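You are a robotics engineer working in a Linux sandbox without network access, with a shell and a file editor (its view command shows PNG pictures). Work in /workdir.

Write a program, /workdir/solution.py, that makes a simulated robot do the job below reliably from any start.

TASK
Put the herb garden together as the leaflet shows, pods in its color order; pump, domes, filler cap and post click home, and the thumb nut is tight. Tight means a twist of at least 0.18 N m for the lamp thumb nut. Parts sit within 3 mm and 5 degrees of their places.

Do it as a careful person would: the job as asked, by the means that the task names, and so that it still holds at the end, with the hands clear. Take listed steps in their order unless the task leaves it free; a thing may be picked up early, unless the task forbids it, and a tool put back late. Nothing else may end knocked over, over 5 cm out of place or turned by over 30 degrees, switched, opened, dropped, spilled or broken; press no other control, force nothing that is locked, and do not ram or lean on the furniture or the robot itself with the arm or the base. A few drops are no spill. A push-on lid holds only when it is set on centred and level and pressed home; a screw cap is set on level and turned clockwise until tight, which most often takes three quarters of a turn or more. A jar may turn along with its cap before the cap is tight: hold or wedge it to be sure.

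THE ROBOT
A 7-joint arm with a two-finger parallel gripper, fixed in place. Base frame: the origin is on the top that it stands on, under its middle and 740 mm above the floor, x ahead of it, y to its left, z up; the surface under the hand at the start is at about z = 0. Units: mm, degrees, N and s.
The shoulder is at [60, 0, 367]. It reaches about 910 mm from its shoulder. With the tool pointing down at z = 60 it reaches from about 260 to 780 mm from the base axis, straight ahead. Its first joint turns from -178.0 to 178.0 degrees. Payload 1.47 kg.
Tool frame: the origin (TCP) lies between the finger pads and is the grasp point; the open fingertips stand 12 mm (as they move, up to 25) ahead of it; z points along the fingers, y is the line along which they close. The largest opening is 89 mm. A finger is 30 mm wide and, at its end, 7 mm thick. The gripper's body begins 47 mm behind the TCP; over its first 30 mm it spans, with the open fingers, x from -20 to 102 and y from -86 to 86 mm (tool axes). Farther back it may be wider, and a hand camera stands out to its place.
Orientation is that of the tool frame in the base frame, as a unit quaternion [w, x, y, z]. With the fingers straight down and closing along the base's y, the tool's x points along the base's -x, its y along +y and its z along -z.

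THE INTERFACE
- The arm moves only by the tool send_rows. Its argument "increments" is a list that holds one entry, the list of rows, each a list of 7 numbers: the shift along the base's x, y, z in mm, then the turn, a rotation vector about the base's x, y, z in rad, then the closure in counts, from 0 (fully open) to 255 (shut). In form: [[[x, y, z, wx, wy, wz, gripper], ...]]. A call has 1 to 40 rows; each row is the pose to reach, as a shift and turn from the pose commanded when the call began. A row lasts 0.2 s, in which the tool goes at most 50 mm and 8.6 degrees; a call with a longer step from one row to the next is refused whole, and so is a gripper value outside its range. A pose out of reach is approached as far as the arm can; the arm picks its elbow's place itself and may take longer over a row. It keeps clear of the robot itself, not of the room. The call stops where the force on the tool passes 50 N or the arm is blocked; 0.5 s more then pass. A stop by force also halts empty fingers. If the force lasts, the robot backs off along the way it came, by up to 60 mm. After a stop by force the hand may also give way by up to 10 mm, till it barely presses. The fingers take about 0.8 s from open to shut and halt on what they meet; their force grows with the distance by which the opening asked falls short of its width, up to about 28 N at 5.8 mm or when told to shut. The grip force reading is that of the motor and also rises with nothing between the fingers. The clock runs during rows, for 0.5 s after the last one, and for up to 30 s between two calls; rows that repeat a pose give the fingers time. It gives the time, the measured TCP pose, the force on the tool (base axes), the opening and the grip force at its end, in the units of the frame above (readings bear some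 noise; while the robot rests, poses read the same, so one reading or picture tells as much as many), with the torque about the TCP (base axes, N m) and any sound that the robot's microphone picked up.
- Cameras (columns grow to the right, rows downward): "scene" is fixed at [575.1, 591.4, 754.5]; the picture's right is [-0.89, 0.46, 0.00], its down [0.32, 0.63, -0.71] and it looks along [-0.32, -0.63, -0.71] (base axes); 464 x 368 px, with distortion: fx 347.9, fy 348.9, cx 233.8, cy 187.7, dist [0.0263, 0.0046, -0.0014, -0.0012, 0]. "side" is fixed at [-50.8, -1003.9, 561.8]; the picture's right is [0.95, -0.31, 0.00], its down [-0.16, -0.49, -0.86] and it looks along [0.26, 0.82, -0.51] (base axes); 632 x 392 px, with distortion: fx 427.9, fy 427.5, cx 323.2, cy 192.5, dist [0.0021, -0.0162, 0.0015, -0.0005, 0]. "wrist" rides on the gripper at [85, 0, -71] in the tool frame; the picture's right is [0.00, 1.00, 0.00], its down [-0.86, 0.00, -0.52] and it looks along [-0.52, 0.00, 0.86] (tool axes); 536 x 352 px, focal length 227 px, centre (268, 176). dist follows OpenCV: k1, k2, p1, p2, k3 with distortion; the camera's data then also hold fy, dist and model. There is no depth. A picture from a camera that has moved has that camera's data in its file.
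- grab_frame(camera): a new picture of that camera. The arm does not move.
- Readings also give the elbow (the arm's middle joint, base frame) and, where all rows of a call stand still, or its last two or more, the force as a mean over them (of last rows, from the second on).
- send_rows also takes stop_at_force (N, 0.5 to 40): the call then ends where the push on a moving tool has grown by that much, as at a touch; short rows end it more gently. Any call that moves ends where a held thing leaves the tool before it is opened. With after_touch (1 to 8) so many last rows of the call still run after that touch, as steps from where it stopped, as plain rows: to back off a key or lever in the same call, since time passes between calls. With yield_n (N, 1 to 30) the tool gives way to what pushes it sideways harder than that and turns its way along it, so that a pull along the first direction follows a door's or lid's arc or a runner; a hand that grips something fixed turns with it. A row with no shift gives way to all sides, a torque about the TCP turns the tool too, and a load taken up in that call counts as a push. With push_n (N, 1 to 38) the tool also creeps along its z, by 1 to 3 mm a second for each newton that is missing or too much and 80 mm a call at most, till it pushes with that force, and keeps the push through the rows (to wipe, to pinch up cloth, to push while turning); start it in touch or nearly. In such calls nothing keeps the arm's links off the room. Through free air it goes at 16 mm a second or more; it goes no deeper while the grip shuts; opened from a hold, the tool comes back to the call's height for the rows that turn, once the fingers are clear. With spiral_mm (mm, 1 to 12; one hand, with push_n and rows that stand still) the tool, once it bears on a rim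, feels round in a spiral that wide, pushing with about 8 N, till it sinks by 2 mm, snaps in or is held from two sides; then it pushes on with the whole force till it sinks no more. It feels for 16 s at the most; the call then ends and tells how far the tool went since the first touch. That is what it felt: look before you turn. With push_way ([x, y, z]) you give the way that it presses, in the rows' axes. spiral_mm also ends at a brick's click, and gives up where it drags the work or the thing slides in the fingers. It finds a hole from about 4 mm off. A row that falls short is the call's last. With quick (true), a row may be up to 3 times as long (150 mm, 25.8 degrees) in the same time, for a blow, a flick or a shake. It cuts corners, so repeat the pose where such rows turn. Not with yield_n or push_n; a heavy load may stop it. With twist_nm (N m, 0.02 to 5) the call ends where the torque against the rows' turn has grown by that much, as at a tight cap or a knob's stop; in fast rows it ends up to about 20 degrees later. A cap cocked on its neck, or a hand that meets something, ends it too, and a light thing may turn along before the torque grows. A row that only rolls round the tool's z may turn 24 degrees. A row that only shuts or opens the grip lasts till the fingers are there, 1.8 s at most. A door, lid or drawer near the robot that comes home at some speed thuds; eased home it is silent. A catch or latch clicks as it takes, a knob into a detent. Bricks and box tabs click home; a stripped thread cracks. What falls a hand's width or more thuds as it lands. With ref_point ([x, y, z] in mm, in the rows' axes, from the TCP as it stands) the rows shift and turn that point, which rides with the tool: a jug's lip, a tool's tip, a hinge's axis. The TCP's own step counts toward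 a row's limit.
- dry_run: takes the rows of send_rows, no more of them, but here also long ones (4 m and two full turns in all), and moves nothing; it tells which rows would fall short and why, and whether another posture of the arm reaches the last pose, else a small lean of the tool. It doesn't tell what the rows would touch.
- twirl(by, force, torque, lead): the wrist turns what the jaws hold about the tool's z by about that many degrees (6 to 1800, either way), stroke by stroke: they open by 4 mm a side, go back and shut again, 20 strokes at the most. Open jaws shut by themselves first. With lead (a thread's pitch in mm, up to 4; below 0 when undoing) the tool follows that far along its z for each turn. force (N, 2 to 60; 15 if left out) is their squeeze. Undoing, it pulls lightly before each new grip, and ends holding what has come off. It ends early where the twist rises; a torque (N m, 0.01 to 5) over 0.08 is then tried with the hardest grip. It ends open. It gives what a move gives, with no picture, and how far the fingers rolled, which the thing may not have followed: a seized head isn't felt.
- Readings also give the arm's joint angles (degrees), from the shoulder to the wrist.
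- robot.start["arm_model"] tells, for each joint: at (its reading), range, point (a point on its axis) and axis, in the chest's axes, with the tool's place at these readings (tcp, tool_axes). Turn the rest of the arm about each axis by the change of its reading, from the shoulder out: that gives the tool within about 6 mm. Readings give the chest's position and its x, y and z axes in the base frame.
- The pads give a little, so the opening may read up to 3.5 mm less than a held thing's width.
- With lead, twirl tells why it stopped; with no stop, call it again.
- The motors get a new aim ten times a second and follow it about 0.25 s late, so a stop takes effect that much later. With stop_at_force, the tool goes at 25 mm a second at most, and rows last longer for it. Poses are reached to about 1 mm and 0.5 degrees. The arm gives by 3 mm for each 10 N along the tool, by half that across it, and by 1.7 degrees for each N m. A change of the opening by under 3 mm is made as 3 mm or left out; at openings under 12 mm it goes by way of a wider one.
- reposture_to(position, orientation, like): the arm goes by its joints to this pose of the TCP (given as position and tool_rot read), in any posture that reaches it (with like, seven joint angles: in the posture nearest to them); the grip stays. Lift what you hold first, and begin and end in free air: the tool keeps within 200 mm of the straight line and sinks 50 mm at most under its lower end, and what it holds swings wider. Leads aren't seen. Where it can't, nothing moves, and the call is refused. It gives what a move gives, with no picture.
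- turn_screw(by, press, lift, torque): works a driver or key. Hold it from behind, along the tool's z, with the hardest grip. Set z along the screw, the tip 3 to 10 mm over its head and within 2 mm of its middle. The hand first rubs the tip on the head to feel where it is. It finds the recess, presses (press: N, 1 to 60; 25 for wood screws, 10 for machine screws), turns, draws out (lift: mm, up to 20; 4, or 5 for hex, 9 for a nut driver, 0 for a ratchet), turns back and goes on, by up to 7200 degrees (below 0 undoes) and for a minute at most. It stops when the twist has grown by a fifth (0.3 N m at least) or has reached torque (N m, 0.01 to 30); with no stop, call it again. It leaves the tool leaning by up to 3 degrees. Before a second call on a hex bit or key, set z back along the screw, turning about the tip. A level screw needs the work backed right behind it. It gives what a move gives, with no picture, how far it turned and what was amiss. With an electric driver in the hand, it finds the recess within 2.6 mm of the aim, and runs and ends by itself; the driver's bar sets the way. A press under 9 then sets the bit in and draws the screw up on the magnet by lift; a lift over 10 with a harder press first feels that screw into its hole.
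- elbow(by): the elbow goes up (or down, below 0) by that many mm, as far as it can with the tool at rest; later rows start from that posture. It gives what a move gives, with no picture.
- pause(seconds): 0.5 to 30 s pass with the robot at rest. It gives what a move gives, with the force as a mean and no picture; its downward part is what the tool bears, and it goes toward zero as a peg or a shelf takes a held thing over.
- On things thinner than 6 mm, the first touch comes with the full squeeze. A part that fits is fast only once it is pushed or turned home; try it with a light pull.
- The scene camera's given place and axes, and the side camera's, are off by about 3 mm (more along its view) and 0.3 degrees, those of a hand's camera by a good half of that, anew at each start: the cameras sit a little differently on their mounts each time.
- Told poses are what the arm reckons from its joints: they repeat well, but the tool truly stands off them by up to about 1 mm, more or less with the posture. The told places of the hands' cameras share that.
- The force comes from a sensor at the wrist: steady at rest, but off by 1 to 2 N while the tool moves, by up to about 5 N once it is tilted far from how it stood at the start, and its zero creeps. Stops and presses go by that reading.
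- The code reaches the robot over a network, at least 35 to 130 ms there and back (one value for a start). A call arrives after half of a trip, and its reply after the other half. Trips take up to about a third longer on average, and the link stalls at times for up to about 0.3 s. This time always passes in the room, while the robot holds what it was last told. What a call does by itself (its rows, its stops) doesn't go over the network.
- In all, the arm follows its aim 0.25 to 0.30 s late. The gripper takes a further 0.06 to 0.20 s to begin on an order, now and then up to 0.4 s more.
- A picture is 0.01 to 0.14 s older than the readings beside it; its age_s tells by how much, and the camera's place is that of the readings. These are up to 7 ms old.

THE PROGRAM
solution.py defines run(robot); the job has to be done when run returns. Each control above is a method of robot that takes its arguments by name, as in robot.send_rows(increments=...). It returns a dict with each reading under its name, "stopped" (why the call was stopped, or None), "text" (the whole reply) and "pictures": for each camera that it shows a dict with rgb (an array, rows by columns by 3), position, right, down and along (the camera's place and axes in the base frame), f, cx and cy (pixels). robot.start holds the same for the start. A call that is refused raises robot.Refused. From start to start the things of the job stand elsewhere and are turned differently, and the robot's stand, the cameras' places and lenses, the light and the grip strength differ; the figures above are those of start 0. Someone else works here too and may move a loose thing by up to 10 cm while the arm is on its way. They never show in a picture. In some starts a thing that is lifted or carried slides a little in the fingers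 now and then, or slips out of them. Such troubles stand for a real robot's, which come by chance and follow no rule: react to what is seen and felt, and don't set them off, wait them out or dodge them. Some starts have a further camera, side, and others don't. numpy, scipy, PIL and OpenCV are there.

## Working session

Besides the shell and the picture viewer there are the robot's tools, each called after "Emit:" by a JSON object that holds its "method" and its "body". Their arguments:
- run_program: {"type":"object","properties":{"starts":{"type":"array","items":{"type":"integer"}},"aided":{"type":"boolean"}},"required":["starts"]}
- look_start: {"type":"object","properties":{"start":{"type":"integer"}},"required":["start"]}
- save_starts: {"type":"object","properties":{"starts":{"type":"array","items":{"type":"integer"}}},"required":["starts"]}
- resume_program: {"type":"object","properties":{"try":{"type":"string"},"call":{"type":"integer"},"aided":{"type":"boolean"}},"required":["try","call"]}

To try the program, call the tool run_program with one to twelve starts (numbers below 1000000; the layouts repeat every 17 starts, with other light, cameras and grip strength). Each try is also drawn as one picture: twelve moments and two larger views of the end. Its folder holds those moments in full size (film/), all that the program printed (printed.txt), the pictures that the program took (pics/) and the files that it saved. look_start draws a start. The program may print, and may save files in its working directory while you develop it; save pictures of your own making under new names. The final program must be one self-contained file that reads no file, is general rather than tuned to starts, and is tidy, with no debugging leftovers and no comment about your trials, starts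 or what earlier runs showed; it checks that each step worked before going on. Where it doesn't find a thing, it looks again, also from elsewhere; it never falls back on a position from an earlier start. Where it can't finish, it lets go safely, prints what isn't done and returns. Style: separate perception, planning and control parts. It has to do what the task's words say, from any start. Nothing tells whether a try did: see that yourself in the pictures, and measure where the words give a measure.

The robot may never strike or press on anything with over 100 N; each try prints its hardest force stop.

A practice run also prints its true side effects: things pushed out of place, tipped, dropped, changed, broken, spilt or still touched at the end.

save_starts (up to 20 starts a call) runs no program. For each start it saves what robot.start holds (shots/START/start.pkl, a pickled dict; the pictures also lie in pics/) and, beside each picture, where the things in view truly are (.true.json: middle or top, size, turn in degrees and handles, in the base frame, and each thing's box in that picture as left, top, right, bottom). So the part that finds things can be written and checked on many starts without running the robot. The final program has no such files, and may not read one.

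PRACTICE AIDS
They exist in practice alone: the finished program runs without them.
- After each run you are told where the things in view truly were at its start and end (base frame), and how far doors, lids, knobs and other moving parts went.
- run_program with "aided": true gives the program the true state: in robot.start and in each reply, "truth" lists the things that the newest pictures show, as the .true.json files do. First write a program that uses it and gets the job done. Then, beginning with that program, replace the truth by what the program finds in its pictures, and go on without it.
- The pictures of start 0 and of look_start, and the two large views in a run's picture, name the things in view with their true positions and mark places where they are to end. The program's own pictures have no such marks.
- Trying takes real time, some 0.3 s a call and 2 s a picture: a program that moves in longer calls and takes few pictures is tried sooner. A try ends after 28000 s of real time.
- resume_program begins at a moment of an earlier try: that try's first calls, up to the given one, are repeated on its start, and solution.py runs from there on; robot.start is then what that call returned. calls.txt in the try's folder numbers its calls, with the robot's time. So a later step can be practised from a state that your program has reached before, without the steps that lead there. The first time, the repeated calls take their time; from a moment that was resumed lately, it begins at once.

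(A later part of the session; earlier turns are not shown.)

```bash
cd /workdir && ls && wc -l src/* && cat src/d_kin.py src/e_plan.py
```

```text
a.log
b.log
backup
build.py
c1.log
c2.log
cache.py
cs.py
dbg.py
dev.py
drops.pkl
drops.py
e1.py
e2.py
e3.py
e80.py
e81.py
e82.py
e83.py
e84.py
e85.py
ed.py
ex.py
ex2.py
ex3.py
m1.py
m2.py
m3.py
m4.py
m5.py
m6.py
m7.py
m8.py
meas.py
mock.py
mont.py
o1.log
o1.py
o2.log
old
p1.py
p2.py
p3.py
p4.py
pd.py
pf.py
pics
q1.py
q2.pkl
q2.py
q3.py
q4.py
q5.pkl
q5.py
raw.py
runs
s1.py
sc
shots
show.py
sl.py
solution.py
src
st.py
start0
sv.py
t1.py
t10.py
t11.py
t12.py
t13.py
t14.py
t2.py
t3.py
t34.py
t4.py
t41.py
t48.py
t5.py
t50.py
t51.py
t52.py
t53.py
t54.py
t6.py
t60.py
t61.py
t62.py
t63.py
t64.py
t7.py
t70.py
t71.py
t72.py
t73.py
t74.py
t75.py
t76.py
t77.py
t78.py
t79.py
t8.py
t80.py
t81.py
t82.py
t83.py
t84.py
t85.py
t86.py
t9.py
up.py
v
x_debug.py
x_dry.py
x_e.py
x_e1.py
x_fault.py
x_peck.py
x_survey.py
x_t.py
z1.py
z2.py
    21 src/a_head.py
   241 src/b_geom.py
   233 src/b_kit.py
   453 src/c_perc.py
   321 src/c_scene.py
   194 src/c_seek.py
   123 src/d_kin.py
   405 src/e_plan.py
   161 src/e_step.py
   174 src/f_ctrl.py
   509 src/g_job.py
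  2835 total


# =============================================================================
# 3. Planning
# =============================================================================

# ---- The arm ----------------------------------------------------------------

SHOULDER = np.array([60.0, 0.0, 367.0])
UPPER_ARM, ELBOW_OFFSET = 293.0, 52.5
FOREARM, FOREARM_OFFSET = 342.5, 77.5
WRIST_OFFSET, WRIST_TO_TCP = 76.0, 247.0

# The joint ranges that plans keep to, and how near to their ends a joint begins to strain.
JOINT_LOW = np.array([-170.0, -100, -100, 42, -120, -8, -165])
JOINT_HIGH = np.array([170.0, 110, 100, 179.5, 120, 165, 165])
JOINT_EASE = np.array([20.0, 20, 30, 25, 40, 20, 35])


def dot(a, b):
    return (a * b).sum(axis=-1)


def tool_pose(place, yaw, tilt=0.0):
    """The tool pointing down with its camera looking along the yaw; a tilt swings the fingers that way."""
    return pose(place, turn("z", yaw) @ turn("y", 180 - tilt))


def forward(joints):
    """Frames of the upper arm, forearm, wrist and tool for seven joint angles."""
    q = joints
    upper = pose(SHOULDER, turn("z", q[0]) @ turn("y", q[1]) @ turn("z", q[2]))
    fore = upper @ pose((ELBOW_OFFSET, 0, UPPER_ARM), turn("y", q[3] - 180) @ turn("x", 180))
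    wrist = fore @ pose((FOREARM_OFFSET, 0, FOREARM), turn("z", q[4]) @ turn("y", -q[5]))
    return upper, fore, wrist, wrist @ pose((WRIST_OFFSET, 0, WRIST_TO_TCP), turn("z", q[6]))


def postures(tool):
    """Elbow-up ways to reach a tool pose: joint angles, swivels and elbow places, by the roll of the last joint."""
    tool_x, tool_y, tool_z = tool[:3, :3].T
    roll = np.radians(np.arange(-165.0, 166.0, 3.0))[:, None]
    offset = np.cos(roll) * tool_x - np.sin(roll) * tool_y
    hinge = -np.sin(roll) * tool_x - np.cos(roll) * tool_y
    reach = tool[:3, 3] - WRIST_TO_TCP * tool_z - WRIST_OFFSET * offset - SHOULDER
    length = np.linalg.norm(reach, axis=1)
    line = reach / length[:, None]
    by_sine = UPPER_ARM * FOREARM_OFFSET + ELBOW_OFFSET * FOREARM
    by_cosine = UPPER_ARM * FOREARM - ELBOW_OFFSET * FOREARM_OFFSET
    squares = UPPER_ARM ** 2 + ELBOW_OFFSET ** 2 + FOREARM ** 2 + FOREARM_OFFSET ** 2
    cosine = (squares - length ** 2) / (2 * np.hypot(by_sine, by_cosine))
    bend = np.arccos(np.clip(cosine, -1, 1)) - np.arctan2(by_sine, by_cosine)
    s, c = np.sin(bend), np.cos(bend)
    a = (UPPER_ARM + FOREARM_OFFSET * s - FOREARM * c) / length
    b = (ELBOW_OFFSET + FOREARM_OFFSET * c + FOREARM * s) / length
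    top = unit(UP - line[:, 2:] * line)
    side = np.cross(line, top)
    share = np.hypot(dot(top, hinge), dot(side, hinge))
    needed = (s * b - c * a) * dot(line, hinge) / ((c * b + s * a) * np.maximum(share, 1e-9))
    middle, spread = np.arctan2(dot(side, hinge), dot(top, hinge)), np.arccos(np.clip(needed, -1, 1))
    one, other = wrap(middle + spread, 2 * np.pi), wrap(middle - spread, 2 * np.pi)
    swivel = np.where(np.abs(one) < np.abs(other), one, other)
    out = np.cos(swivel)[:, None] * top + np.sin(swivel)[:, None] * side
    upper, across = a[:, None] * line + b[:, None] * out, b[:, None] * line - a[:, None] * out
    fore, fore_across = s[:, None] * across - c[:, None] * upper, c[:, None] * across + s[:, None] * upper
    sign = np.where(dot(upper[:, :2], across[:, :2]) >= 0, 1.0, -1.0)
    q1 = np.arctan2(sign * upper[:, 1], sign * upper[:, 0])
    q2 = sign * np.arccos(np.clip(upper[:, 2], -1, 1))
    pitch_axis = np.c_[-np.sin(q1), np.cos(q1), 0 * q1]
    q3 = np.arctan2(dot(across, pitch_axis), dot(across, np.cross(pitch_axis, upper)))
    q6 = np.arctan2(dot(offset, fore), fore @ tool_z)
    rolled = np.cos(q6)[:, None] * offset - np.sin(q6)[:, None] * tool_z
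    q5 = np.arctan2(dot(rolled, np.cross(fore, fore_across)), dot(rolled, fore_across))
    joints = np.degrees(np.c_[q1, q2, q3, np.pi - bend, q5, q6, roll])
    real = (np.abs(cosine) < 1) & (np.abs(needed) < 1)
    return joints[real], np.degrees(swivel[real]), (SHOULDER + UPPER_ARM * upper + ELBOW_OFFSET * across)[real]


def squeeze(room, ease):
    """Cost of having little room: 0 with as much as the ease, 1 with none, infinite with less."""
    return np.where(room < 0, np.inf, np.maximum(1 - room / ease, 0) ** 2)


def easiest_posture(tool):
    """Strain and joint angles of the easiest way to reach a tool pose; the strain is infinite out of reach."""
    joints, swivels, elbows = postures(tool)
    if not len(joints):
        return np.inf, None
    to_elbow, to_pole = (elbows - SHOULDER)[:, :2], POLE - SHOULDER[:2]
    nearest = np.clip(to_elbow @ to_pole / np.maximum(dot(to_elbow, to_elbow), 1), 0, 1)[:, None] * to_elbow
    strains = squeeze(np.minimum(joints - JOINT_LOW, JOINT_HIGH - joints), JOINT_EASE).sum(axis=1)
    strains += 1.5 * squeeze(np.linalg.norm(nearest - to_pole, axis=1) - 105, 60) + (swivels / 35) ** 2
    strains += (joints[:, 2] / 170) ** 2 + (joints[:, 4] / 140) ** 2
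    strains[np.abs(swivels) > 55] = np.inf
    return strains.min(), joints[strains.argmin()]


def drifts(tool, joints):
    """A posture at a tool pose, and the furthest ones into which the arm may drift from it with its elbow all but
    still. They lie far from it where the wrist is nearly straight."""
    others, swivels, _ = postures(tool)
    rolls = np.abs(others[:, 6] - joints[6])
    ends = others[(rolls < 46) & (np.abs(swivels - swivels[rolls.argmin()]) < 6)][[0, -1]]
    return [joints, *(end for end in ends if abs(end[6] - joints[6]) > 7)]


def nearest_posture(tool, joints):
    """The way to reach a tool pose that differs least from a posture."""
    others = postures(tool)[0]
    return others[np.linalg.norm(others - joints, axis=1).argmin()]


def cramped(tool):
    """Whether the wrist may come so near to the shoulder that the arm stalls, and then catches up with a jerk."""
    return postures(tool)[0][:, 3].max(initial=0) > JOINT_HIGH[3]


def arm_balls(joints):
    """Middles and radii of balls that cover the arm from the elbow to the gripper. The forearm bows out to one side."""
    _, fore, wrist, _ = forward(joints)
    bow = np.outer((0, 0, 25, 55, 55), wrist[:3, 1])
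    middles = np.vstack([carry(fore, [(0, 0, 0), (77, 0, 110), (77, 0, 190), (77, 0, 270), (77, 0, FOREARM)]) + bow,
                         carry(wrist, [(0, 0, 0), (76, 0, 0), (76, 0, 55)])])
    return middles, np.array([60, 48, 46, 44, 48, 52, 50, 44])


# ---- Keeping clear ----------------------------------------------------------

def gap(a, b, limit):
    """Distance between two things, as far as it is below the limit; below 0 where they overlap."""
    if np.linalg.norm(a.middle - b.middle) > a.kind.radius + b.kind.radius + limit:
        return limit
    for one, other in ((a, b), (b, a)):
        if one.kind.radius < 400:
            points = carry(inverse(other.pose) @ one.pose, one.kind.skin)
            points = points[((points > other.kind.low - limit) & (points < other.kind.high + limit)).all(axis=1)]
            if len(points):
                limit = max(min(limit, other.kind.shape.distance(points).min()), -3.0)
    return limit


class Hand:
    """The gripper at some opening, and the kind that it holds at some pose in the tool's frame."""

    def __init__(self, opening, kind=None, in_hand=None):
        self.opening, self.kind, self.in_hand = opening, kind, in_hand

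    def gaps(self, tool, things, limit):
        """How far the gripper (first row) and what it holds (second row) are from each of the things."""
        bodies = [Thing(gripper_kind(round(self.opening)), tool)]
        if self.kind:
            bodies.append(Thing(self.kind, tool @ self.in_hand))
        return np.array([[gap(body, thing, limit) for thing in things] for body in bodies])


def arm_gap(joints, things, limit=45.0):
    """Distance of the arm, in one posture or any of several, from the things, as far as it is below the limit."""
    middles, radii = map(np.concatenate, zip(*map(arm_balls, np.atleast_2d(joints))))
    for thing in things:
        points = carry(inverse(thing.pose), middles)
        beyond = np.maximum(thing.kind.low - points, points - thing.kind.high).max(axis=1)
        if (beyond - radii).min() < limit:
            limit = min(limit, (thing.kind.shape.distance(points) - radii).min())
    return limit


def strain_at(tool, opening, things, touching=()):
    """How awkward a pose is for the arm and the empty gripper; it may come very near to what it is touching."""
    strain, joints = easiest_posture(tool)
    if np.isfinite(strain):
        gaps = Hand(opening).gaps(tool, things, 16)[0]
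        touched = np.array([thing in touching for thing in things])
        strain += squeeze(gaps[touched] - 0.3, 1e-6).sum() + 2 * squeeze(gaps[~touched] - 3, 13).sum()
    if np.isfinite(strain):
        strain += squeeze(arm_gap(drifts(tool, joints), things) - 5, 35)
    return float(strain)


def between(start, goal, step, degrees=7.0):
    """Poses along the straight way from one pose to another, without the first."""
    shift, spin = goal[:3, 3] - start[:3, 3], rotvec(goal[:3, :3] @ start[:3, :3].T)
    count = int(max(np.linalg.norm(shift) / step, np.degrees(np.linalg.norm(spin)) / degrees)) + 1
    return [pose(start[:3, 3] + share * shift, cv2.Rodrigues(share * spin)[0] @ start[:3, :3])
            for share in np.arange(1, count + 1) / count]


def leaves_freely(corners, hand, things):
    """Whether a way that begins among things comes no nearer to any of them than it must."""
    first = hand.gaps(corners[0], things, 5)
    needed = np.where(first < -2, -np.inf, np.minimum(first - 0.8, 4))
    for start, goal in zip(corners, corners[1:]):
        strain, joints = easiest_posture(goal)
        if not np.isfinite(strain) or arm_gap(drifts(goal, joints), things) < 5:
            return False
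        if any((hand.gaps(tool, things, 5) < needed).any() for tool in between(start, goal, 12)):
            return False
    return True


def way_out(tool, height, hand, things):
    """Corners of a way from a pose among things up into free air: straight up, or else first aside."""
    ways = [[height * UP], [-height * tool[:3, 2] / max(-tool[2, 2], 0.6)]]
    for lift, heading in itertools.product((14, 32), range(0, 360, 45)):
        aside = 40 * turn("z", heading)[:, 0]
        ways.append([lift * UP, lift * UP + aside, height * UP + aside])
    return first_free([[shifted(tool, offset) for offset in way] for way in ways], tool, hand, things)


def first_free(ways, tool, hand, things):
    """The first of some ways that leads freely from a pose into free air; None if none does."""
    return next((way for way in ways
                 if hand.gaps(way[-1], things, 10).min() > 6 and leaves_freely([tool, *way], hand, things)), None)


def way_from_under(part, things, height):
    """Poses that lead a part out from under something that overhangs it; none if it can be lifted straight up."""
    things = [thing for thing in things if thing.kind is not TABLE and gap(part, thing, 160) < 160]

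    def pose_of(cell):
        x, y, z, spin = np.multiply(cell, (14, 14, 12.5, 5))
        return pose(part.pose[:3, 3] + (x, y, z), turn("z", spin) @ part.pose[:3, :3])

    @functools.lru_cache(maxsize=None)
    def room(cell):
        moved = Thing(part.kind, pose_of(cell))
        return min((gap(moved, thing, 16) for thing in things), default=16)

    top = int(height / 12.5)
    if min(room((0, 0, z, 0)) for z in range(1, top + 1)) > min(3, room((0, 0, 0, 0)) - 0.8):
        return []
    moves = [move for move in itertools.product((-1, 0, 1), repeat=4) if np.abs(move).sum() == 1]
    queue, seen = [(0, 0, [(0, 0, 1, 0)])], set()
    while queue and len(seen) < 6000:
        cells = heapq.heappop(queue)[-1]
        if cells[-1][2] == top:
            return [pose_of(np.add(a, b) / 2) for a, b in zip([cells[0], *cells], [*cells, cells[-1]])]
        for cell in {tuple(np.add(cells[-1], move).tolist()) for move in moves} - seen:
            seen.add(cell)
            if cell[2] > 0 and room(cell) > 4:
                heapq.heappush(queue, (-int(min(room(cell), 13)), len(cells) - 2 * cell[2], [*cells, cell]))
    return []


# ---- Routes through free air ------------------------------------------------

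HIGH_UP = 320.0     # a height at which the open hand is over everything


def to_polar(tool, roll):
    """A tool pose as bearing, range, height, twist and two leans about the arm's base; the twist lies near the roll."""
    x, y, z = tool[:3, 3] - SHOULDER * (1, 1, 0)
    bearing = np.degrees(np.arctan2(y, x))
    local = turn("z", -bearing) @ tool[:3, :3]
    lean = unit(np.cross(-UP, local[:, 2])) * np.arccos(np.clip(-local[2, 2], -1, 1))
    level = cv2.Rodrigues(-lean)[0] @ local
    twist = roll + wrap(-np.degrees(np.arctan2(level[1, 0], level[0, 0])) - roll)
    return np.array([bearing, np.hypot(x, y), z, twist, *np.degrees(lean[:2])])


def from_polar(polar):
    bearing, radius, z, twist, *lean = polar
    local = nudge((radius, 0, z, *lean, 0)) @ tool_pose((0, 0, 0), 180 - twist)
    return upright(SHOULDER[0], SHOULDER[1], 0, bearing) @ local


def posture_near(polar):
    """Joint angles for a polar pose, moved in or out as little as is needed to reach it with ease."""
    for shift in (0, -25, 25, -50, 50, -90, 90, -140):
        strain, joints = easiest_posture(from_polar(polar + (0, shift, 0, 0, 0, 0)))
        if strain < 1.5:
            return joints
    return None


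def joint_line(start, goal):
    """Postures along the straight way between two, without the first."""
    levers = np.array([600, 600, 300, 400, 200, 200, 200])
    count = int(np.linalg.norm(np.radians(goal - start) * levers) / 25) + 1
    return [start + (goal - start) * k / count for k in range(1, count + 1)]


def detours(first, last):
    """Polar poses to pass between two ends, ever higher and wider round the arm's column."""
    low = min(first[2], last[2])
    options = itertools.product(range(0, int(max(540 - low, 1)), 40), (0, 70, 150), (None, 0, 1))
    for climb, bulge, turning in sorted(options, key=lambda o: o[0] + o[1] + 60 * (o[2] is not None)):
        above = [np.r_[end[:2], max(end[2], low + climb), end[3:]] for end in (first, last)]
        out = [np.r_[end[0], max(end[1], min(end[1] + bulge, 480)), end[2:]] for end in above]
        across = list(out)
        if turning is not None:
            across.insert(1, np.r_[out[turning][:3], out[1 - turning][3:]])
        corners = [first, above[0], *across, above[1], last]
        vias = [a + (b - a) * share for a, b in zip(corners, corners[1:]) if np.abs(b - a).max() > 8
                for share in span(0, 1, 75 / max(abs(b[0] - a[0]), 1))[1:]]
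        yield vias[:-1]


def route(joints, goal, hand, things):
    """Postures that lead through free air to a tool pose, as low as is safe; None if there are none."""
    strain, final = easiest_posture(goal)
    if not np.isfinite(strain):
        return None
    start = forward(joints)[3]
    ends = [(tool[:3, 3], hand.gaps(tool, things, 25).min(), arm_gap(angles, things))
            for tool, angles in ((start, joints), (goal, final))]

    def shortfall(stations, worst):
        """By how much a route falls short of the room that it should have; gives up beyond the worst."""
        passed = [angles for a, b in zip([joints, *stations], stations) for angles in joint_line(a, b)]
        short = 0.0
        for angles in passed[3::4] + passed[1::4] + passed[::2]:
            tool = forward(angles)[3]
            wanted = min(22, *(room - 1.5 + 0.15 * np.linalg.norm(tool[:3, 3] - place) for place, room, _ in ends))
            room = hand.gaps(tool, things, 25).min()
            if room < min(wanted, 5) or arm_gap(angles, things) < min(8, ends[0][2] - 2, ends[1][2] - 2):
                return np.inf
            short = max(short, wanted - room)
            if short >= worst:
                break
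        return short

    best, worst = None, np.inf
    for number, vias in enumerate(detours(to_polar(start, joints[6]), to_polar(goal, final[6]))):
        stations = [*map(posture_near, vias), final]
        short = shortfall(stations, worst) if all(angles is not None for angles in stations) else np.inf
        if short < worst:
            best, worst = stations, short
        if worst <= max(0, number - 30) / 6:
            break
    return best


def way_to_ease(joints, hand, things):
    """Tool poses that lead high up and well out from the column, where an arm that has wound itself up eases."""
    first = to_polar(forward(joints)[3], joints[6])
    for bearing in first[0] + np.array([0, -30, 30, -60, 60]):
        corners = [first, *(np.array([bearing, 470, HIGH_UP, share * first[3], 0, 0]) for share in (1, 0.3))]
        tools = [from_polar(a + (b - a) * share) for a, b in zip(corners, corners[1:]) for share in span(0, 1, 0.05)[1:]]
        if all(hand.gaps(tool, things, 10).min() > 8 for tool in tools):
            return tools
    return []


# ---- Grips ------------------------------------------------------------------

FULL_OPENING = 88.0
LIFT = 85.0         # how high a part is lifted before it travels

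# Where a part that would hide its seat from the camera waits instead, from the place over the seat.
PEEKS = {DECK: ((0, 70, 15), (0, -85, 15)), LAMP: ((45, 0, 5), (-45, 0, 5))}


class Grip:
    """A way to hold a kind: the tool's pose in the kind's frame, the width between the jaws, and its drawback."""

    def __init__(self, frame, width, drawback):
        self.frame, self.width, self.drawback = frame, width, drawback
        self.wide, self.loose = min(width + 16, FULL_OPENING), width + 8


@functools.lru_cache(maxsize=None)
def grips_of(kind, tilts, spares=False):
    """Grips on a kind's bands with the tool tilted about its closing line."""
    grips = []
    for (heading, width, x, y, low, high), tilt in itertools.product([*kind.bands, *kind.spares * spares], tilts):
        half, tip, steep = (high - low) / 2, fingertip(width), abs(tilt) > 40
        band = np.c_[np.full(21, x), np.full(21, y), np.linspace(low, high, 21)]
        depths = np.arange(max(half, 12 * steep), -half, -2.5)[:5]
        for side, depth in itertools.product((0, -7, 7) if tilt else (0,), depths):
            frame = tool_pose(band[10], heading, tilt) @ pose((-side, 0, depth - tip))
            on_pad = carry(inverse(frame), band)
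            share = np.mean((np.abs(on_pad[:, 0]) < 13) & (on_pad[:, 2] < tip + 0.1))
            jaws = Thing(gripper_kind(width + 2), frame)
            if 2 * half * share >= 5 and gap(jaws, Thing(kind, np.eye(4)), 2) > 0.5:
                grips.append(Grip(frame, width, 2.5 * (1 - share) ** 2 + abs(side) / 40 + steep * max(7 - depth, 0) / 8))
    return grips + end_grips(kind) * spares


def end_grips(kind):
    """Grips from end to end on a short round kind, for when it has rolled up against something."""
    length, grips = round(kind.high[2] - kind.low[2]), []
    for heading, side, depth in itertools.product((0, 180), (0, -7, 7), (7, 2)) if kind.period == 0 and length < 70 else ():
        frame = pose(kind.middle, turn("x", 90)) @ tool_pose((0, 0, 0), heading) @ pose((side, 0, depth - fingertip(length)))
        grips.append(Grip(frame, length, 2 + abs(side) / 20 + (7 - depth) / 10))
    return grips


def slant_cost(tool):
    """Cost of the tool's slant; infinite if it is too flat or its jaws don't close on a nearly level line."""
    slant, cant = 180 - lean_of(tool), abs(tool[2, 1])
    return 0.2 * (slant > 3) + (slant / 42) ** 2 + 15 * cant ** 2 if slant < 63 and cant < 0.27 else np.inf


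def least_slant(frame, kind, hold):
    """The least slant cost of a tool pose (hold) in the frame of a kind."""
    return min(slant_cost(frame @ spin @ hold) for spin in kind.spins)


class Stop:
    """A tool pose among things, as one of a thing's like poses gives it, with the ways in and out."""

    def __init__(self, strain, spin, tool):
        self.strain, self.spin, self.tool = strain, spin, tool
        self.way_out = self.way_in = None

    def add_strain_of_ways(self, things):
        """Tells whether the ways can be gone. On its way in, the arm changes its posture as little as it can."""
        (entering, joints), (leaving, _) = (easiest_posture(way[-1]) for way in (self.way_in, self.way_out))
        room = arm_gap(drifts(self.tool, nearest_posture(self.tool, joints)), things)
        self.strain += 0.6 * max(entering, leaving) + 0.3 * float(squeeze(room - 5, 25))
        return np.isfinite(self.strain)


def stops_at(scene, frame, kind, hold, openings, touching, bound=np.inf, feeling=0.0):
    """Stops for a tool pose (hold) in the frame of a kind, turned in all ways that leave it the same; best first.
    The tool may have to feel its way down to them from some height."""
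    stops = []
    for spin in kind.spins:
        tool = frame @ spin @ hold
        cost = slant_cost(tool) + 2.5 * sum(close(tool, shunned, 40) for shunned in scene.shunned)
        strain = easiest_posture(tool)[0] if cost < bound else np.inf
        if feeling and cost + strain < bound and (cramped(tool) or cramped(raised(tool, feeling))):
            continue
        for opening in openings:
            if cost + strain < bound:
                strain = max(strain, strain_at(tool, opening, scene.things, touching))
        if cost + strain < bound:
            stops.append(Stop(cost + strain, spin, tool))
    return sorted(stops, key=lambda stop: stop.strain)


def plan_pick(scene, part, grip, escape=(), bound=np.inf):
    """The best stop for taking a part, which the scene leaves out, with a grip; None if there is none."""
    others, load = scene.things, Hand(grip.width, part.kind, inverse(grip.frame))
    touching = [thing for thing in others if gap(part, thing, 4) < 3]
    for stop in stops_at(scene, part.pose, part.kind, grip.frame, (grip.wide, grip.width), touching, bound)[:4]:
        if escape:
            stop.way_out = first_free([[frame @ stop.spin @ grip.frame for frame in escape]], stop.tool, load, others)
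        else:
            stop.way_out = way_out(stop.tool, LIFT, load, others)
        stop.way_in = stop.way_out and way_out(stop.tool, 65, Hand(grip.wide), [*others, part])
        if stop.way_in and stop.add_strain_of_ways(others):
            stop.strain += 0.3 * (len(stop.way_in) - 1)
            return stop
    return None


def plan_put(scene, kind, grip, target, bound=np.inf):
    """The best stop for setting a held kind down at a target; None if there is none."""
    things, load = scene.things, Hand(grip.width, kind, inverse(grip.frame))
    untouched = [thing for thing in things if thing not in target.touching]
    openings = grip.loose, grip.width
    for stop in stops_at(scene, target.pose, kind, grip.frame, openings, target.touching, bound, target.hover)[:4]:
        over = raised(stop.tool, target.hover)
        ways = [[over, shifted(over, target.pose[:3, :3] @ aside)] for aside in PEEKS.get(kind, ())] + [[over]]
        stop.way_in = next((way for way in ways if leaves_freely([stop.tool, *way], load, untouched)), None)
        if stop.way_in:
            stop.way_out = way_out(stop.tool, 72, Hand(grip.loose), [*things, Thing(kind, target.pose)])
            if stop.way_out and stop.add_strain_of_ways(things):
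                return stop
    return None


class Target:
    """A pose at which to set a part down, what it touches there, and how high it hovers first."""

    def __init__(self, frame, touching, hover, is_seat):
        self.pose, self.touching, self.hover, self.is_seat = frame, touching, hover, is_seat


class Transfer:
    """How to bring a part to a target in one grip."""

    def __init__(self, part, grip, pick, target, put):
        self.part, self.grip, self.pick, self.target = part, grip, pick, target
        self.strain = grip.drawback + pick.strain + put.strain


def plan_transfer(scene, part, grips, targets, bound=np.inf):
    """The least awkward transfer of a part to one of the targets, if one is under the bound."""
    if not targets:
        return None
    best, scene = None, scene.without(part)
    escape = way_from_under(part, scene.things, LIFT + 45)
    floors = [[least_slant(frame, part.kind, grip.frame) for frame in (part.pose, targets[0].pose)] for grip in grips]
    for grip, (picking, putting) in sorted(zip(grips, floors), key=lambda pair: pair[0].drawback + sum(pair[1])):
        if grip.drawback + picking + putting >= bound:
            break
        pick = plan_pick(scene, part, grip, escape, bound - grip.drawback - putting)
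        for target in targets if pick else ():
            put = plan_put(scene, part.kind, grip, target, bound - grip.drawback - pick.strain)
            if put and grip.drawback + pick.strain + put.strain < bound:
                best = Transfer(part, grip, pick, target, put)
                bound = best.strain - 0.15
    return best


# ---- Views ------------------------------------------------------------------

CAMERA_PLACE = np.array([85.0, 0.0, -71.0])
CLEAR_SIGHT = unit(np.array([-0.3, 0.0, 0.95]))     # a line of sight that passes the fingers, in the tool's frame
LOOK_DOWN = -21.0                                   # the tilt at which that line is about plumb


def viewing_pose(point, distance, yaw, tilt):
    """The tool pose from which the camera sees a point at a distance."""
    return tool_pose(point, yaw, tilt) @ pose(-CAMERA_PLACE - distance * CLEAR_SIGHT)


def survey_ring(radius, height, bearings, side):
    """Tool poses that look down on a circle round the arm, with the camera turned to one side."""
    return [viewing_pose(SHOULDER * (1, 1, 0) + radius * turn("z", bearing)[:, 0], height, bearing + side, LOOK_DOWN)
            for bearing in bearings]


def plan_view(point, distance, things, yaws, tilts, subject=()):
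    """The easiest pose from which a point is in clear sight; None if there is none."""
    best, bound = None, np.inf
    for extra, tilt, yaw in itertools.product((0, 50, 110), tilts, yaws):
        drawback = extra / 100 + abs(tilt - tilts[0]) / 40
        tool = viewing_pose(point, distance + extra, yaw, tilt)
        strain, joints = easiest_posture(tool)
        if strain + drawback >= bound or arm_gap(joints, things) < 20:
            continue
        hidden = any(thing.hides(np.array([point]), carry(tool, CAMERA_PLACE), 6)[0]
                     for thing in things if thing not in subject and thing.distance(np.array([point]))[0] > 8)
        if strain + drawback + 2 * hidden < bound and Hand(FULL_OPENING).gaps(tool, things, 30).min() > 25:
            best, bound = tool, strain + drawback + 2 * hidden
    return best
```

```bash
cd /workdir && cat src/e_step.py && cat pd.py p1.py
```

```text
# ---- The leaflet's steps ----------------------------------------------------

TILTS = (0, 12, -12, 22, -22, 32, -32)
STEEP_TILTS = (*TILTS, 45, -45, 56, -56)
ALL_TILTS = (*STEEP_TILTS, 76, -76, 90, -90, 104, -104, 124, -124, 135, -135, 148, -148, 180)
EASY = 3.0      # a transfer that strains more than this is compared with one by way of a new grip

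CLICKING = (PUMP, DOME, CAP, POST)

# The opening with which the fingertips are set on a part's top, and the height of that top.
CROWNS = {PUMP: (14, 30.0), DOME: (0, 38.0), CAP: (0, 24.0), POST: (0, 203.0), NUT: (0, 22.0)}


class Step:
    """The fitting of one part.

    base, place  the step whose part this one sits on, and its seat there
    entry        how far above its seat the part meets what takes it
    rim          a part that stops higher than this above its seat bears on a rim
    part         the part, once it has been let go at its seat
    proud        how far the part stands above its seat if it sits badly, else None
    fast         whether the part has clicked or been turned tight
    """

    def __init__(self, name, kind, base=None, place=(0, 0, 0), entry=0.0, rim=0.0, hover=None):
        self.name, self.kind, self.base, self.place = name, kind, base, place
        self.entry, self.rim, self.hover = entry, rim, hover or entry + 21
        self.part, self.proud, self.fast, self.done = None, None, False, False

    @property
    def bases(self):
        return [self.base, *self.base.bases] if self.base else []

    @property
    def target(self):
        touching = [step.part for step in self.bases] if self.base.base else []
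        return Target(self.base.part.pose @ pose(self.place), touching, self.hover, is_seat=True)


def leaflet_steps(tank, order):
    """The fittings in the leaflet's order, for the pods' colours from left to right."""
    start = Step("tank", TANK)
    start.part = tank
    pump = Step("pump", PUMP, start, (0, -5, 11), 7, 3.5, hover=95)
    deck = Step("deck", DECK, start, (0, 0, 79.5), 9, 1.5)
    baskets = [Step(f"basket {n + 1}", BASKET, deck, (x, POD_ROW, -29), 42, 33) for n, x in enumerate(POD_PLACES)]
    pods = [Step(f"{colour} pod", PODS[colour], basket, (0, 0, 3.5), 53.5, 44) for colour, basket in zip(order, baskets)]
    domes = [Step(f"dome {n + 1}", DOME, basket, (0, 0, 44.5), 23, 4.5) for n, basket in enumerate(baskets)]
    gauge = Step("gauge", GAUGE, deck, (-108, FRONT_ROW, -47.5), 60.5, 45)
    cap = Step("filler cap", CAP, deck, (108, FRONT_ROW, 4.1), 9, 4, hover=45)
    post = Step("post", POST, start, (0, SOCKET, 51.3), 34.7, 25)
    lamp = Step("lamp", LAMP, post, (0, 0, 168), 35, 15)
    nut = Step("thumb nut", NUT, lamp, (0, 0, 24), 11.5, 9)
    return [pump, deck, *baskets, *pods, *domes, gauge, cap, post, lamp, nut]


def footprint(kind, frame, step):
    """Mask of the cells of a grid, centred on the origin, that a kind covers at a pose."""
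    reach = int(kind.radius / step) + 2
    cells = np.round(carry(frame, kind.skin)[:, :2] / step + reach).astype(np.int32)
    return cv2.fillConvexPoly(np.zeros((2 * reach + 1, 2 * reach + 1), np.uint8), cv2.convexHull(cells), 1)


def free_spots(scene, part, rest, count=4):
    """Targets on the table, in easy reach and with room round them, at which a part can be set down at a rest."""
    kind, stands, step = part.kind, rest[2, 2] > 0.9, 15.0
    if kind is GAUGE and stands:
        return []       # it cannot stand on its tip
    line = np.arange(-780, 781, step)
    places = np.stack(np.meshgrid(SHOULDER[0] + line, line, [0.0]), axis=-1).reshape(-1, 3)
    inside, room = scene.on_table(places, 35), np.zeros(len(places), np.float32)
    room[inside] = np.min([thing.distance(places[inside] + height * UP)
                           for thing in scene.without(part).blinds for height in (15, 70, 140)], axis=0)
    centred = shifted(rest, -carry(rest, kind.middle) * (1, 1, 0))
    yaws = np.arange(0, (kind.period or 1) if stands else 360, 15 if kind is DECK else 45)
    frames = [upright(0, 0, 0, yaw_of(part.pose) + yaw) @ centred for yaw in yaws]
    rooms = np.array([cv2.erode(room.reshape(len(line), -1), footprint(kind, frame, step)).ravel() for frame in frames])
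    ranges = np.linalg.norm(places[:, :2] - SHOULDER[:2], axis=1)
    costs = 3 * squeeze(rooms - 14, 90) + ((ranges - 430) / 220) ** 2 + ~scene.on_table(places, kind.radius + 60)
    costs += np.where(ranges < 680, np.linalg.norm(places[:, :2] - part.middle[:2], axis=1) / 900, np.inf)
    targets = []
    for _ in range(count):
        best = costs.min(axis=0).argmin()
        targets += [Target(shifted(frame, places[best]), [scene.top], LIFT, is_seat=False)
                    for frame, cost in zip(frames, costs[:, best]) if np.isfinite(cost)]
        costs[:, np.linalg.norm(places - places[best], axis=1) < 90] = np.inf
    return targets


def side_rests(kind):
    return [rest for rest in kind.rests if abs(rest[2, 2]) < 0.5]


def to_seat(scene, part, step, bound):
    """The best transfer of a part straight to its seat."""
    tilts = (0,) if part.kind is NUT else STEEP_TILTS if part.kind in IN_HOLDER and not part.stands else TILTS
    return plan_transfer(scene, part, grips_of(part.kind, tilts), [step.target], bound)


def to_stand(scene, part, step, bound):
    """The best transfer of a part to a spot where it stands, and from which it goes to its seat with more ease."""
    spots = [spot for spot in free_spots(scene, part, np.eye(4))[:8]
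             if to_seat(scene.without(part), Thing(part.kind, spot.pose), step, bound - 1.2)]
    return plan_transfer(scene, part, grips_of(part.kind, TILTS if part.stands else ALL_TILTS, True), spots, bound)


def to_side(scene, part, step, bound):
    """The best transfer of a part to a spot where it lies on its side and from which it can be taken on; or else to
    the middle of the arm's reach, as it lies."""
    def leads_on(spot):
        return any(plan(scene.without(part), Thing(part.kind, spot.pose), step, 9) for plan in (to_seat, to_stand))

    for rest in side_rests(part.kind):
        for spot in free_spots(scene, part, rest, 2):
            transfer = plan_transfer(scene, part, grips_of(part.kind, ALL_TILTS, True), [spot], bound)
            if transfer and leads_on(spot):
                return transfer
    spots = [] if part.stands else free_spots(scene, part, part.kind.rests[part.rest], 2)
    spots = [spot for spot in spots if not close(spot.pose, part.pose, 60)]
    return plan_transfer(scene, part, grips_of(part.kind, ALL_TILTS, True), spots, bound)


def plan_step(scene, step, parts):
    """The first transfer on the easiest way of bringing one of some parts to a step's seat; None if there is none."""
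    parts, best = sorted(parts, key=lambda part: abs(np.linalg.norm(part.middle - SHOULDER) - 550)), None
    if not parts or not any(plan_put(scene.without(parts[0]), step.kind, grip, step.target)
                            for grip in grips_of(step.kind, TILTS)):
        return None
    for plan, good_enough in ((to_seat, 0), (to_stand, EASY), (to_side, np.inf)):
        for part in parts if best is None or best.strain > good_enough else ():
            best = plan(scene, part, step, best.strain - 0.15 if best else np.inf) or best
    return best


def plan_aside(scene, part, grip, origin):
    """A target at which a held part can be got rid of: in the holder, on a free spot, or at the pose it was taken
    from. None if there is none."""
    targets = [spot for rest in (np.eye(4), *side_rests(part.kind)) for spot in free_spots(scene, part, rest, 8)]
    targets.append(Target(origin, [scene.top], LIFT, is_seat=False))
    for holder in scene.all_of(HOLDER) if part.kind is GAUGE else ():
        targets.insert(0, Target(holder.pose @ IN_HOLDER[GAUGE], [holder], LIFT, is_seat=False))
    return next((target for bound in (2.4, np.inf) for target in targets
                 if plan_put(scene, part.kind, grip, target, bound)), None)


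def plan_touch(scene, step):
    """The stop at which the fingertips lie on the top of a part in its seat; None if there is none."""
    opening, height = CROWNS[step.kind]
    scene = scene.without(step.part)
    best, bound = None, np.inf
    for tilt, heading in itertools.product(TILTS, (0, 90) if step.kind.period == 180 else (0,)):
        frame = tool_pose((0, 0, height), heading, tilt) @ pose((-14 * np.sign(tilt), 0, -fingertip(opening)))
        drawback = 0.3 * (tilt != 0) + (tilt / 30) ** 2
        for stop in stops_at(scene, step.target.pose, step.kind, frame, (opening,), (), bound - drawback, 22)[:3]:
            stop.way_in = stop.way_out = way_out(stop.tool, 55, Hand(opening), scene.things)
            if stop.way_in and stop.add_strain_of_ways(scene.things) and stop.strain + drawback < bound:
                best, bound = stop, stop.strain + drawback - 0.1
                break
    return best
"""dev helpers for the real perception"""
import json,glob,os,time,sys
for f in [os.path.basename(f)[:-3] for f in sorted(glob.glob('/workdir/src/*.py'))]: exec(compile(open(f'/workdir/src/{f}.py').read(),f'/workdir/src/{f}.py','exec'))
from mont import mont
np.set_printoptions(precision=1,suppress=True,linewidth=170)
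CAMERA0=pose([85,0,-71],np.array([[0,1,0],[-.8562,0,-.5167],[-.5167,0,.8562]]).T)
def load(f,mount,opening=88.8):
    d=json.load(open(f[:-4]+'.json')); d['rgb']=cv2.imread(f)[:,:,::-1].copy()
    T=pose(d['position'],Rotation.from_matrix(np.c_[d['right'],d['down'],d['along']]).as_matrix())
    v=View(d,T@inverse(CAMERA0),opening,mount); v.file=f; return v
def V(run,n,mount,opening=88.8): return load(glob.glob(f'/workdir/runs/{run:03d}_*/pics/{n:03d}_wrist.png')[0],mount,opening)
def survey(n,mount):
    d0=glob.glob(f'/workdir/runs/00[78]_start{n}')[0]; d=(glob.glob(f'/workdir/runs/018_start{n}')+[d0])[0]
    mount.balance_on_wood([{'rgb':cv2.imread(f)[:,:,::-1]} for f in sorted(glob.glob(d+'/pics/*wrist.png'))[1:]])
    return [load(f,mount) for f in sorted(glob.glob(d+'/pics/*wrist.png'))[1:]],json.load(open(d0+'/truth.json'))
def draw(view,things,others=(),size=None,scale=1.0):
    im=(view.rgb[:,:,::-1]*255).astype(np.uint8); E=[Edges(view,t,[*things,*others]) for t in things]
    px=np.vstack([e.pixels for e in E]+[np.zeros((0,2))]); x0=y0=0
    w=nearest_marks(E,0.6)[1] if len(px) else []
    if size and len(px):
        x0,y0=np.maximum(px.min(0)-8,0).astype(int); x1,y1=(px.max(0)+8).astype(int); im=im[y0:y1,x0:x1]; scale=size/max(im.shape[:2])
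    elif size: return np.zeros((10,10,3),np.uint8)
    im=cv2.resize(im,None,fx=scale,fy=scale,interpolation=cv2.INTER_CUBIC)
    for p,k in zip(px,w): cv2.circle(im,tuple(np.round(((p-(x0,y0)+.5)*scale-.5)*16).astype(int)),18,(0,255,0) if k>.4 else (0,0,255),-1,cv2.LINE_AA,4)
    return im
NAMES={'tank':TANK,'deck':DECK,'lamp':LAMP,'pump':PUMP,'basket':BASKET,'dome':DOME,'gauge':GAUGE,'basil':PODS['green'],'chive':PODS['purple'],'dill':PODS['yellow'],'thyme':PODS['red']}
def truth_of(T,kind): return [t for t in T if any(k in t['name'] and v is kind for k,v in NAMES.items())]
def ortho(views,z=0,res=3.0,lim=1000):
    line=np.arange(-lim,lim,res); X,Y=np.meshgrid(line,line[::-1]); P=np.stack([X,Y,0*X+z],-1)
    best=np.full(X.shape,1e9); out=np.zeros(X.shape+(3,),np.uint8)
    for v in views:
        i=v.index(P); d=np.where(v.open[i]&((P-v.eye)@v.camera[:3,2]>0),np.linalg.norm(P-v.eye,axis=-1),1e9); m=d<best
        out[m]=(v.rgb[i][...,::-1]*255).astype(np.uint8)[m]; best=np.minimum(best,d)
    return out,lambda p:(int((p[0]+lim)/res),int((lim-p[1])/res))
ST=Thing(STAND,np.eye(4))
def from_truth(T,k):
    t=truth_of(T,k)[0]; return Thing(k,upright(*t['centre'][:2],0,t['yaw'])@pose((-k.middle[0],-k.middle[1],0)))
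def calibrated(n):
    m=Mount(); views,T=survey(n,m); th=[from_truth(T,k) for k in (TANK,DECK,LAMP)]
    for t in th: align([t],views,[ST,*th],level_frame(t),level_doubt(t,3,1))
    calibrate(m,th,views,[ST,*th]); return m,views,T,th
def rectify(v,frame,x0,x1,y0,y1,s):
    X,Y=np.meshgrid(np.arange(x0,x1,1/s),np.arange(y1,y0,-1/s)); P=carry(frame,np.stack([X,Y,0*X],-1))
    return (np.clip(v.sample(v.rgb,v.project(P)),0,1)[...,::-1]*255*v.shows(P)[...,None]).astype(np.uint8)
import pickle
KINDS={k.name:k for k in KIT}
def scene_of(n):
    outline,things=pickle.load(open(f'/workdir/sc/{n%17}.pkl','rb')); sc=Scene(outline)
    for name,p in things: sc.add(Thing(KINDS[name],p))
    return sc
def topmap(sc,extra=(),res=2.6,size=520):
    im=np.full((size,size,3),255,np.uint8); f=lambda p:(int(size/2-(p[1])/res*1.0),int(size*0.62-p[0]/res))
    cv2.polylines(im,[np.array([f(p) for p in sc.outline])],True,(0,120,200))
    for r in (215,720): cv2.circle(im,f((60,0)),int(r/res),(200,200,200))
    for t in [*sc.things,*extra]:
        if t.kind in (TABLE,WALL): continue
        col=(0,0,255) if t in extra else (150,150,150) if t in sc.fixtures else (0,0,0)
        P=carry(t.pose,t.kind.skin)
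        for p in P[P[:,2]<400]: cv2.circle(im,f(p),0,col)
        if t.kind.bands: cv2.putText(im,t.kind.name[:3],f(t.middle+(10,-22,0)),0,0.35,(255,0,0))
    return im
ALLK={k.name:k for k in [*KIT,TABLE,STAND,WALL,LEAFLET_PROP]}
class Tr:
    """trace of a run: Tr('020_start26').view(k), .things(k)"""
    def __init__(s,run):
        s.d=glob.glob(f'/workdir/runs/{run}')[0]; s.tr={t[1]:t for t in pickle.load(open(s.d+'/trace.pkl','rb'))}
        s.files=sorted(glob.glob(s.d+'/pics/*_wrist.png'),key=lambda f:int(os.path.basename(f).split('_')[0]))[1:]
    def view(s,k):
        t=s.tr[k]; m=Mount(); last=s.tr[max(s.tr)]; m.error,m.balance=last[6].copy(),last[7]
        f=s.files[k-1]; d=json.load(open(f[:-4]+'.json')); d['rgb']=cv2.imread(f)[:,:,::-1].copy()
        return View(d,t[2],t[3],m)
    def things(s,k): return [Thing(ALLK[n],p) for n,p in s.tr[min(k,max(s.tr))][4]]
    def held(s,k): t=s.tr[k]; return [Thing(ALLK[t[5][0]],t[2]@t[5][1])] if t[5] else []
    def show(s,k,after=1,scale=1.0):
        v=s.view(k); th=[t for t in s.things(k+after) if t.kind in KIT]+s.held(k)
        im=draw(v,[t for t in th if np.linalg.norm(t.middle-v.eye)<450],th,scale=scale); cv2.putText(im,str(k),(5,20),0,0.7,(0,255,255)); return im
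def sheet(ims,cols,f='v/s.png'):
    h=max(i.shape[0] for i in ims); w=max(i.shape[1] for i in ims); out=np.zeros((h*((len(ims)+cols-1)//cols),w*cols,3),np.uint8)
    for n,i in enumerate(ims): out[n//cols*h:n//cols*h+i.shape[0],n%cols*w:n%cols*w+i.shape[1]]=i
    cv2.imwrite('/workdir/'+f,out)
def scene_at(T,k):
    outline,_=pickle.load(open(T.d+'/scene.pkl','rb')); sc=Scene(outline)
    for t in T.things(k):
        if t.kind in KIT: sc.add(t)
    return sc
exec(open('/workdir/pd.py').read())
for n in map(int,sys.argv[1:]):
    sc=scene_of(n); out=[]; t0=time.time(); J=easiest_posture(tool_pose((400,0,350),90))[1]; LIT=[Thing(TABLE,upright(0,0,66))]
    for step in leaflet_steps(sc.built[0],POD_COLOURS):
        kind=step.kind
        if not sc.all_of(kind):
            step.part=Thing(kind,step.target.pose); sc.built.append(step.part); out.append(kind.name[:4]+':none'); continue
        for k in range(3):
            t1=time.time(); best=plan_step(sc,step,sc.loose_of(kind))
            if best is None: out.append(kind.name[:4]+':FAIL'); bp=[p for p in sc.loose if p.kind is kind][0]; break
            bp=best.part; t2=time.time(); put=plan_put(sc.without(bp),kind,best.grip,best.target)
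            r1=route(J,best.pick.way_in[-1],Hand(best.grip.wide),sc.things+LIT)
            if not r1: print("NR",J,easiest_posture(best.pick.way_in[-1]),forward(J)[3][:3,3],best.pick.way_in[-1][:3,3],to_polar(forward(J)[3],J[6]),to_polar(best.pick.way_in[-1],easiest_posture(best.pick.way_in[-1])[1][6]),Hand(best.grip.wide).gaps(forward(J)[3],sc.things+LIT,25).min(),Hand(best.grip.wide).gaps(best.pick.way_in[-1],sc.things+LIT,25).min())
            J1=easiest_posture(best.pick.way_out[-1])[1]
            r2=route(J1,put.way_in[-1],Hand(best.grip.width,kind,inverse(best.grip.frame)),[t for t in sc.things if t is not bp]+LIT)
            J=easiest_posture(put.way_out[-1])[1]; st=not best.target.is_seat
            if best.strain>1.5 or st or not r1 or not r2 or time.time()-t1>8:
              out.append('%s%s:%.1f/%d%s%s'%(kind.name[:4],'(stage)' if st else '',best.strain,round(180-lean_of(best.grip.frame)),'' if r1 else ' NOROUTE1','' if r2 else ' NOROUTE2')+('' if time.time()-t1<8 else '[%d+%ds]'%(t2-t1,time.time()-t2)))
            if not st: break
            bp.pose=best.target.pose
        sc.loose.remove(bp); bp.pose=step.target.pose; sc.built.append(bp); step.part=bp
        if kind in CROWNS:
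            pr=plan_touch(sc,step)
            if not pr or pr.strain>1.5 or lean_of(pr.tool)<179: out.append('press-%s:%s'%(kind.name[:4],pr and '%.1f/%d'%(pr.strain,round(180-lean_of(pr.tool)))))
    print(n,round(time.time()-t0),' '.join(out),flush=True)
```

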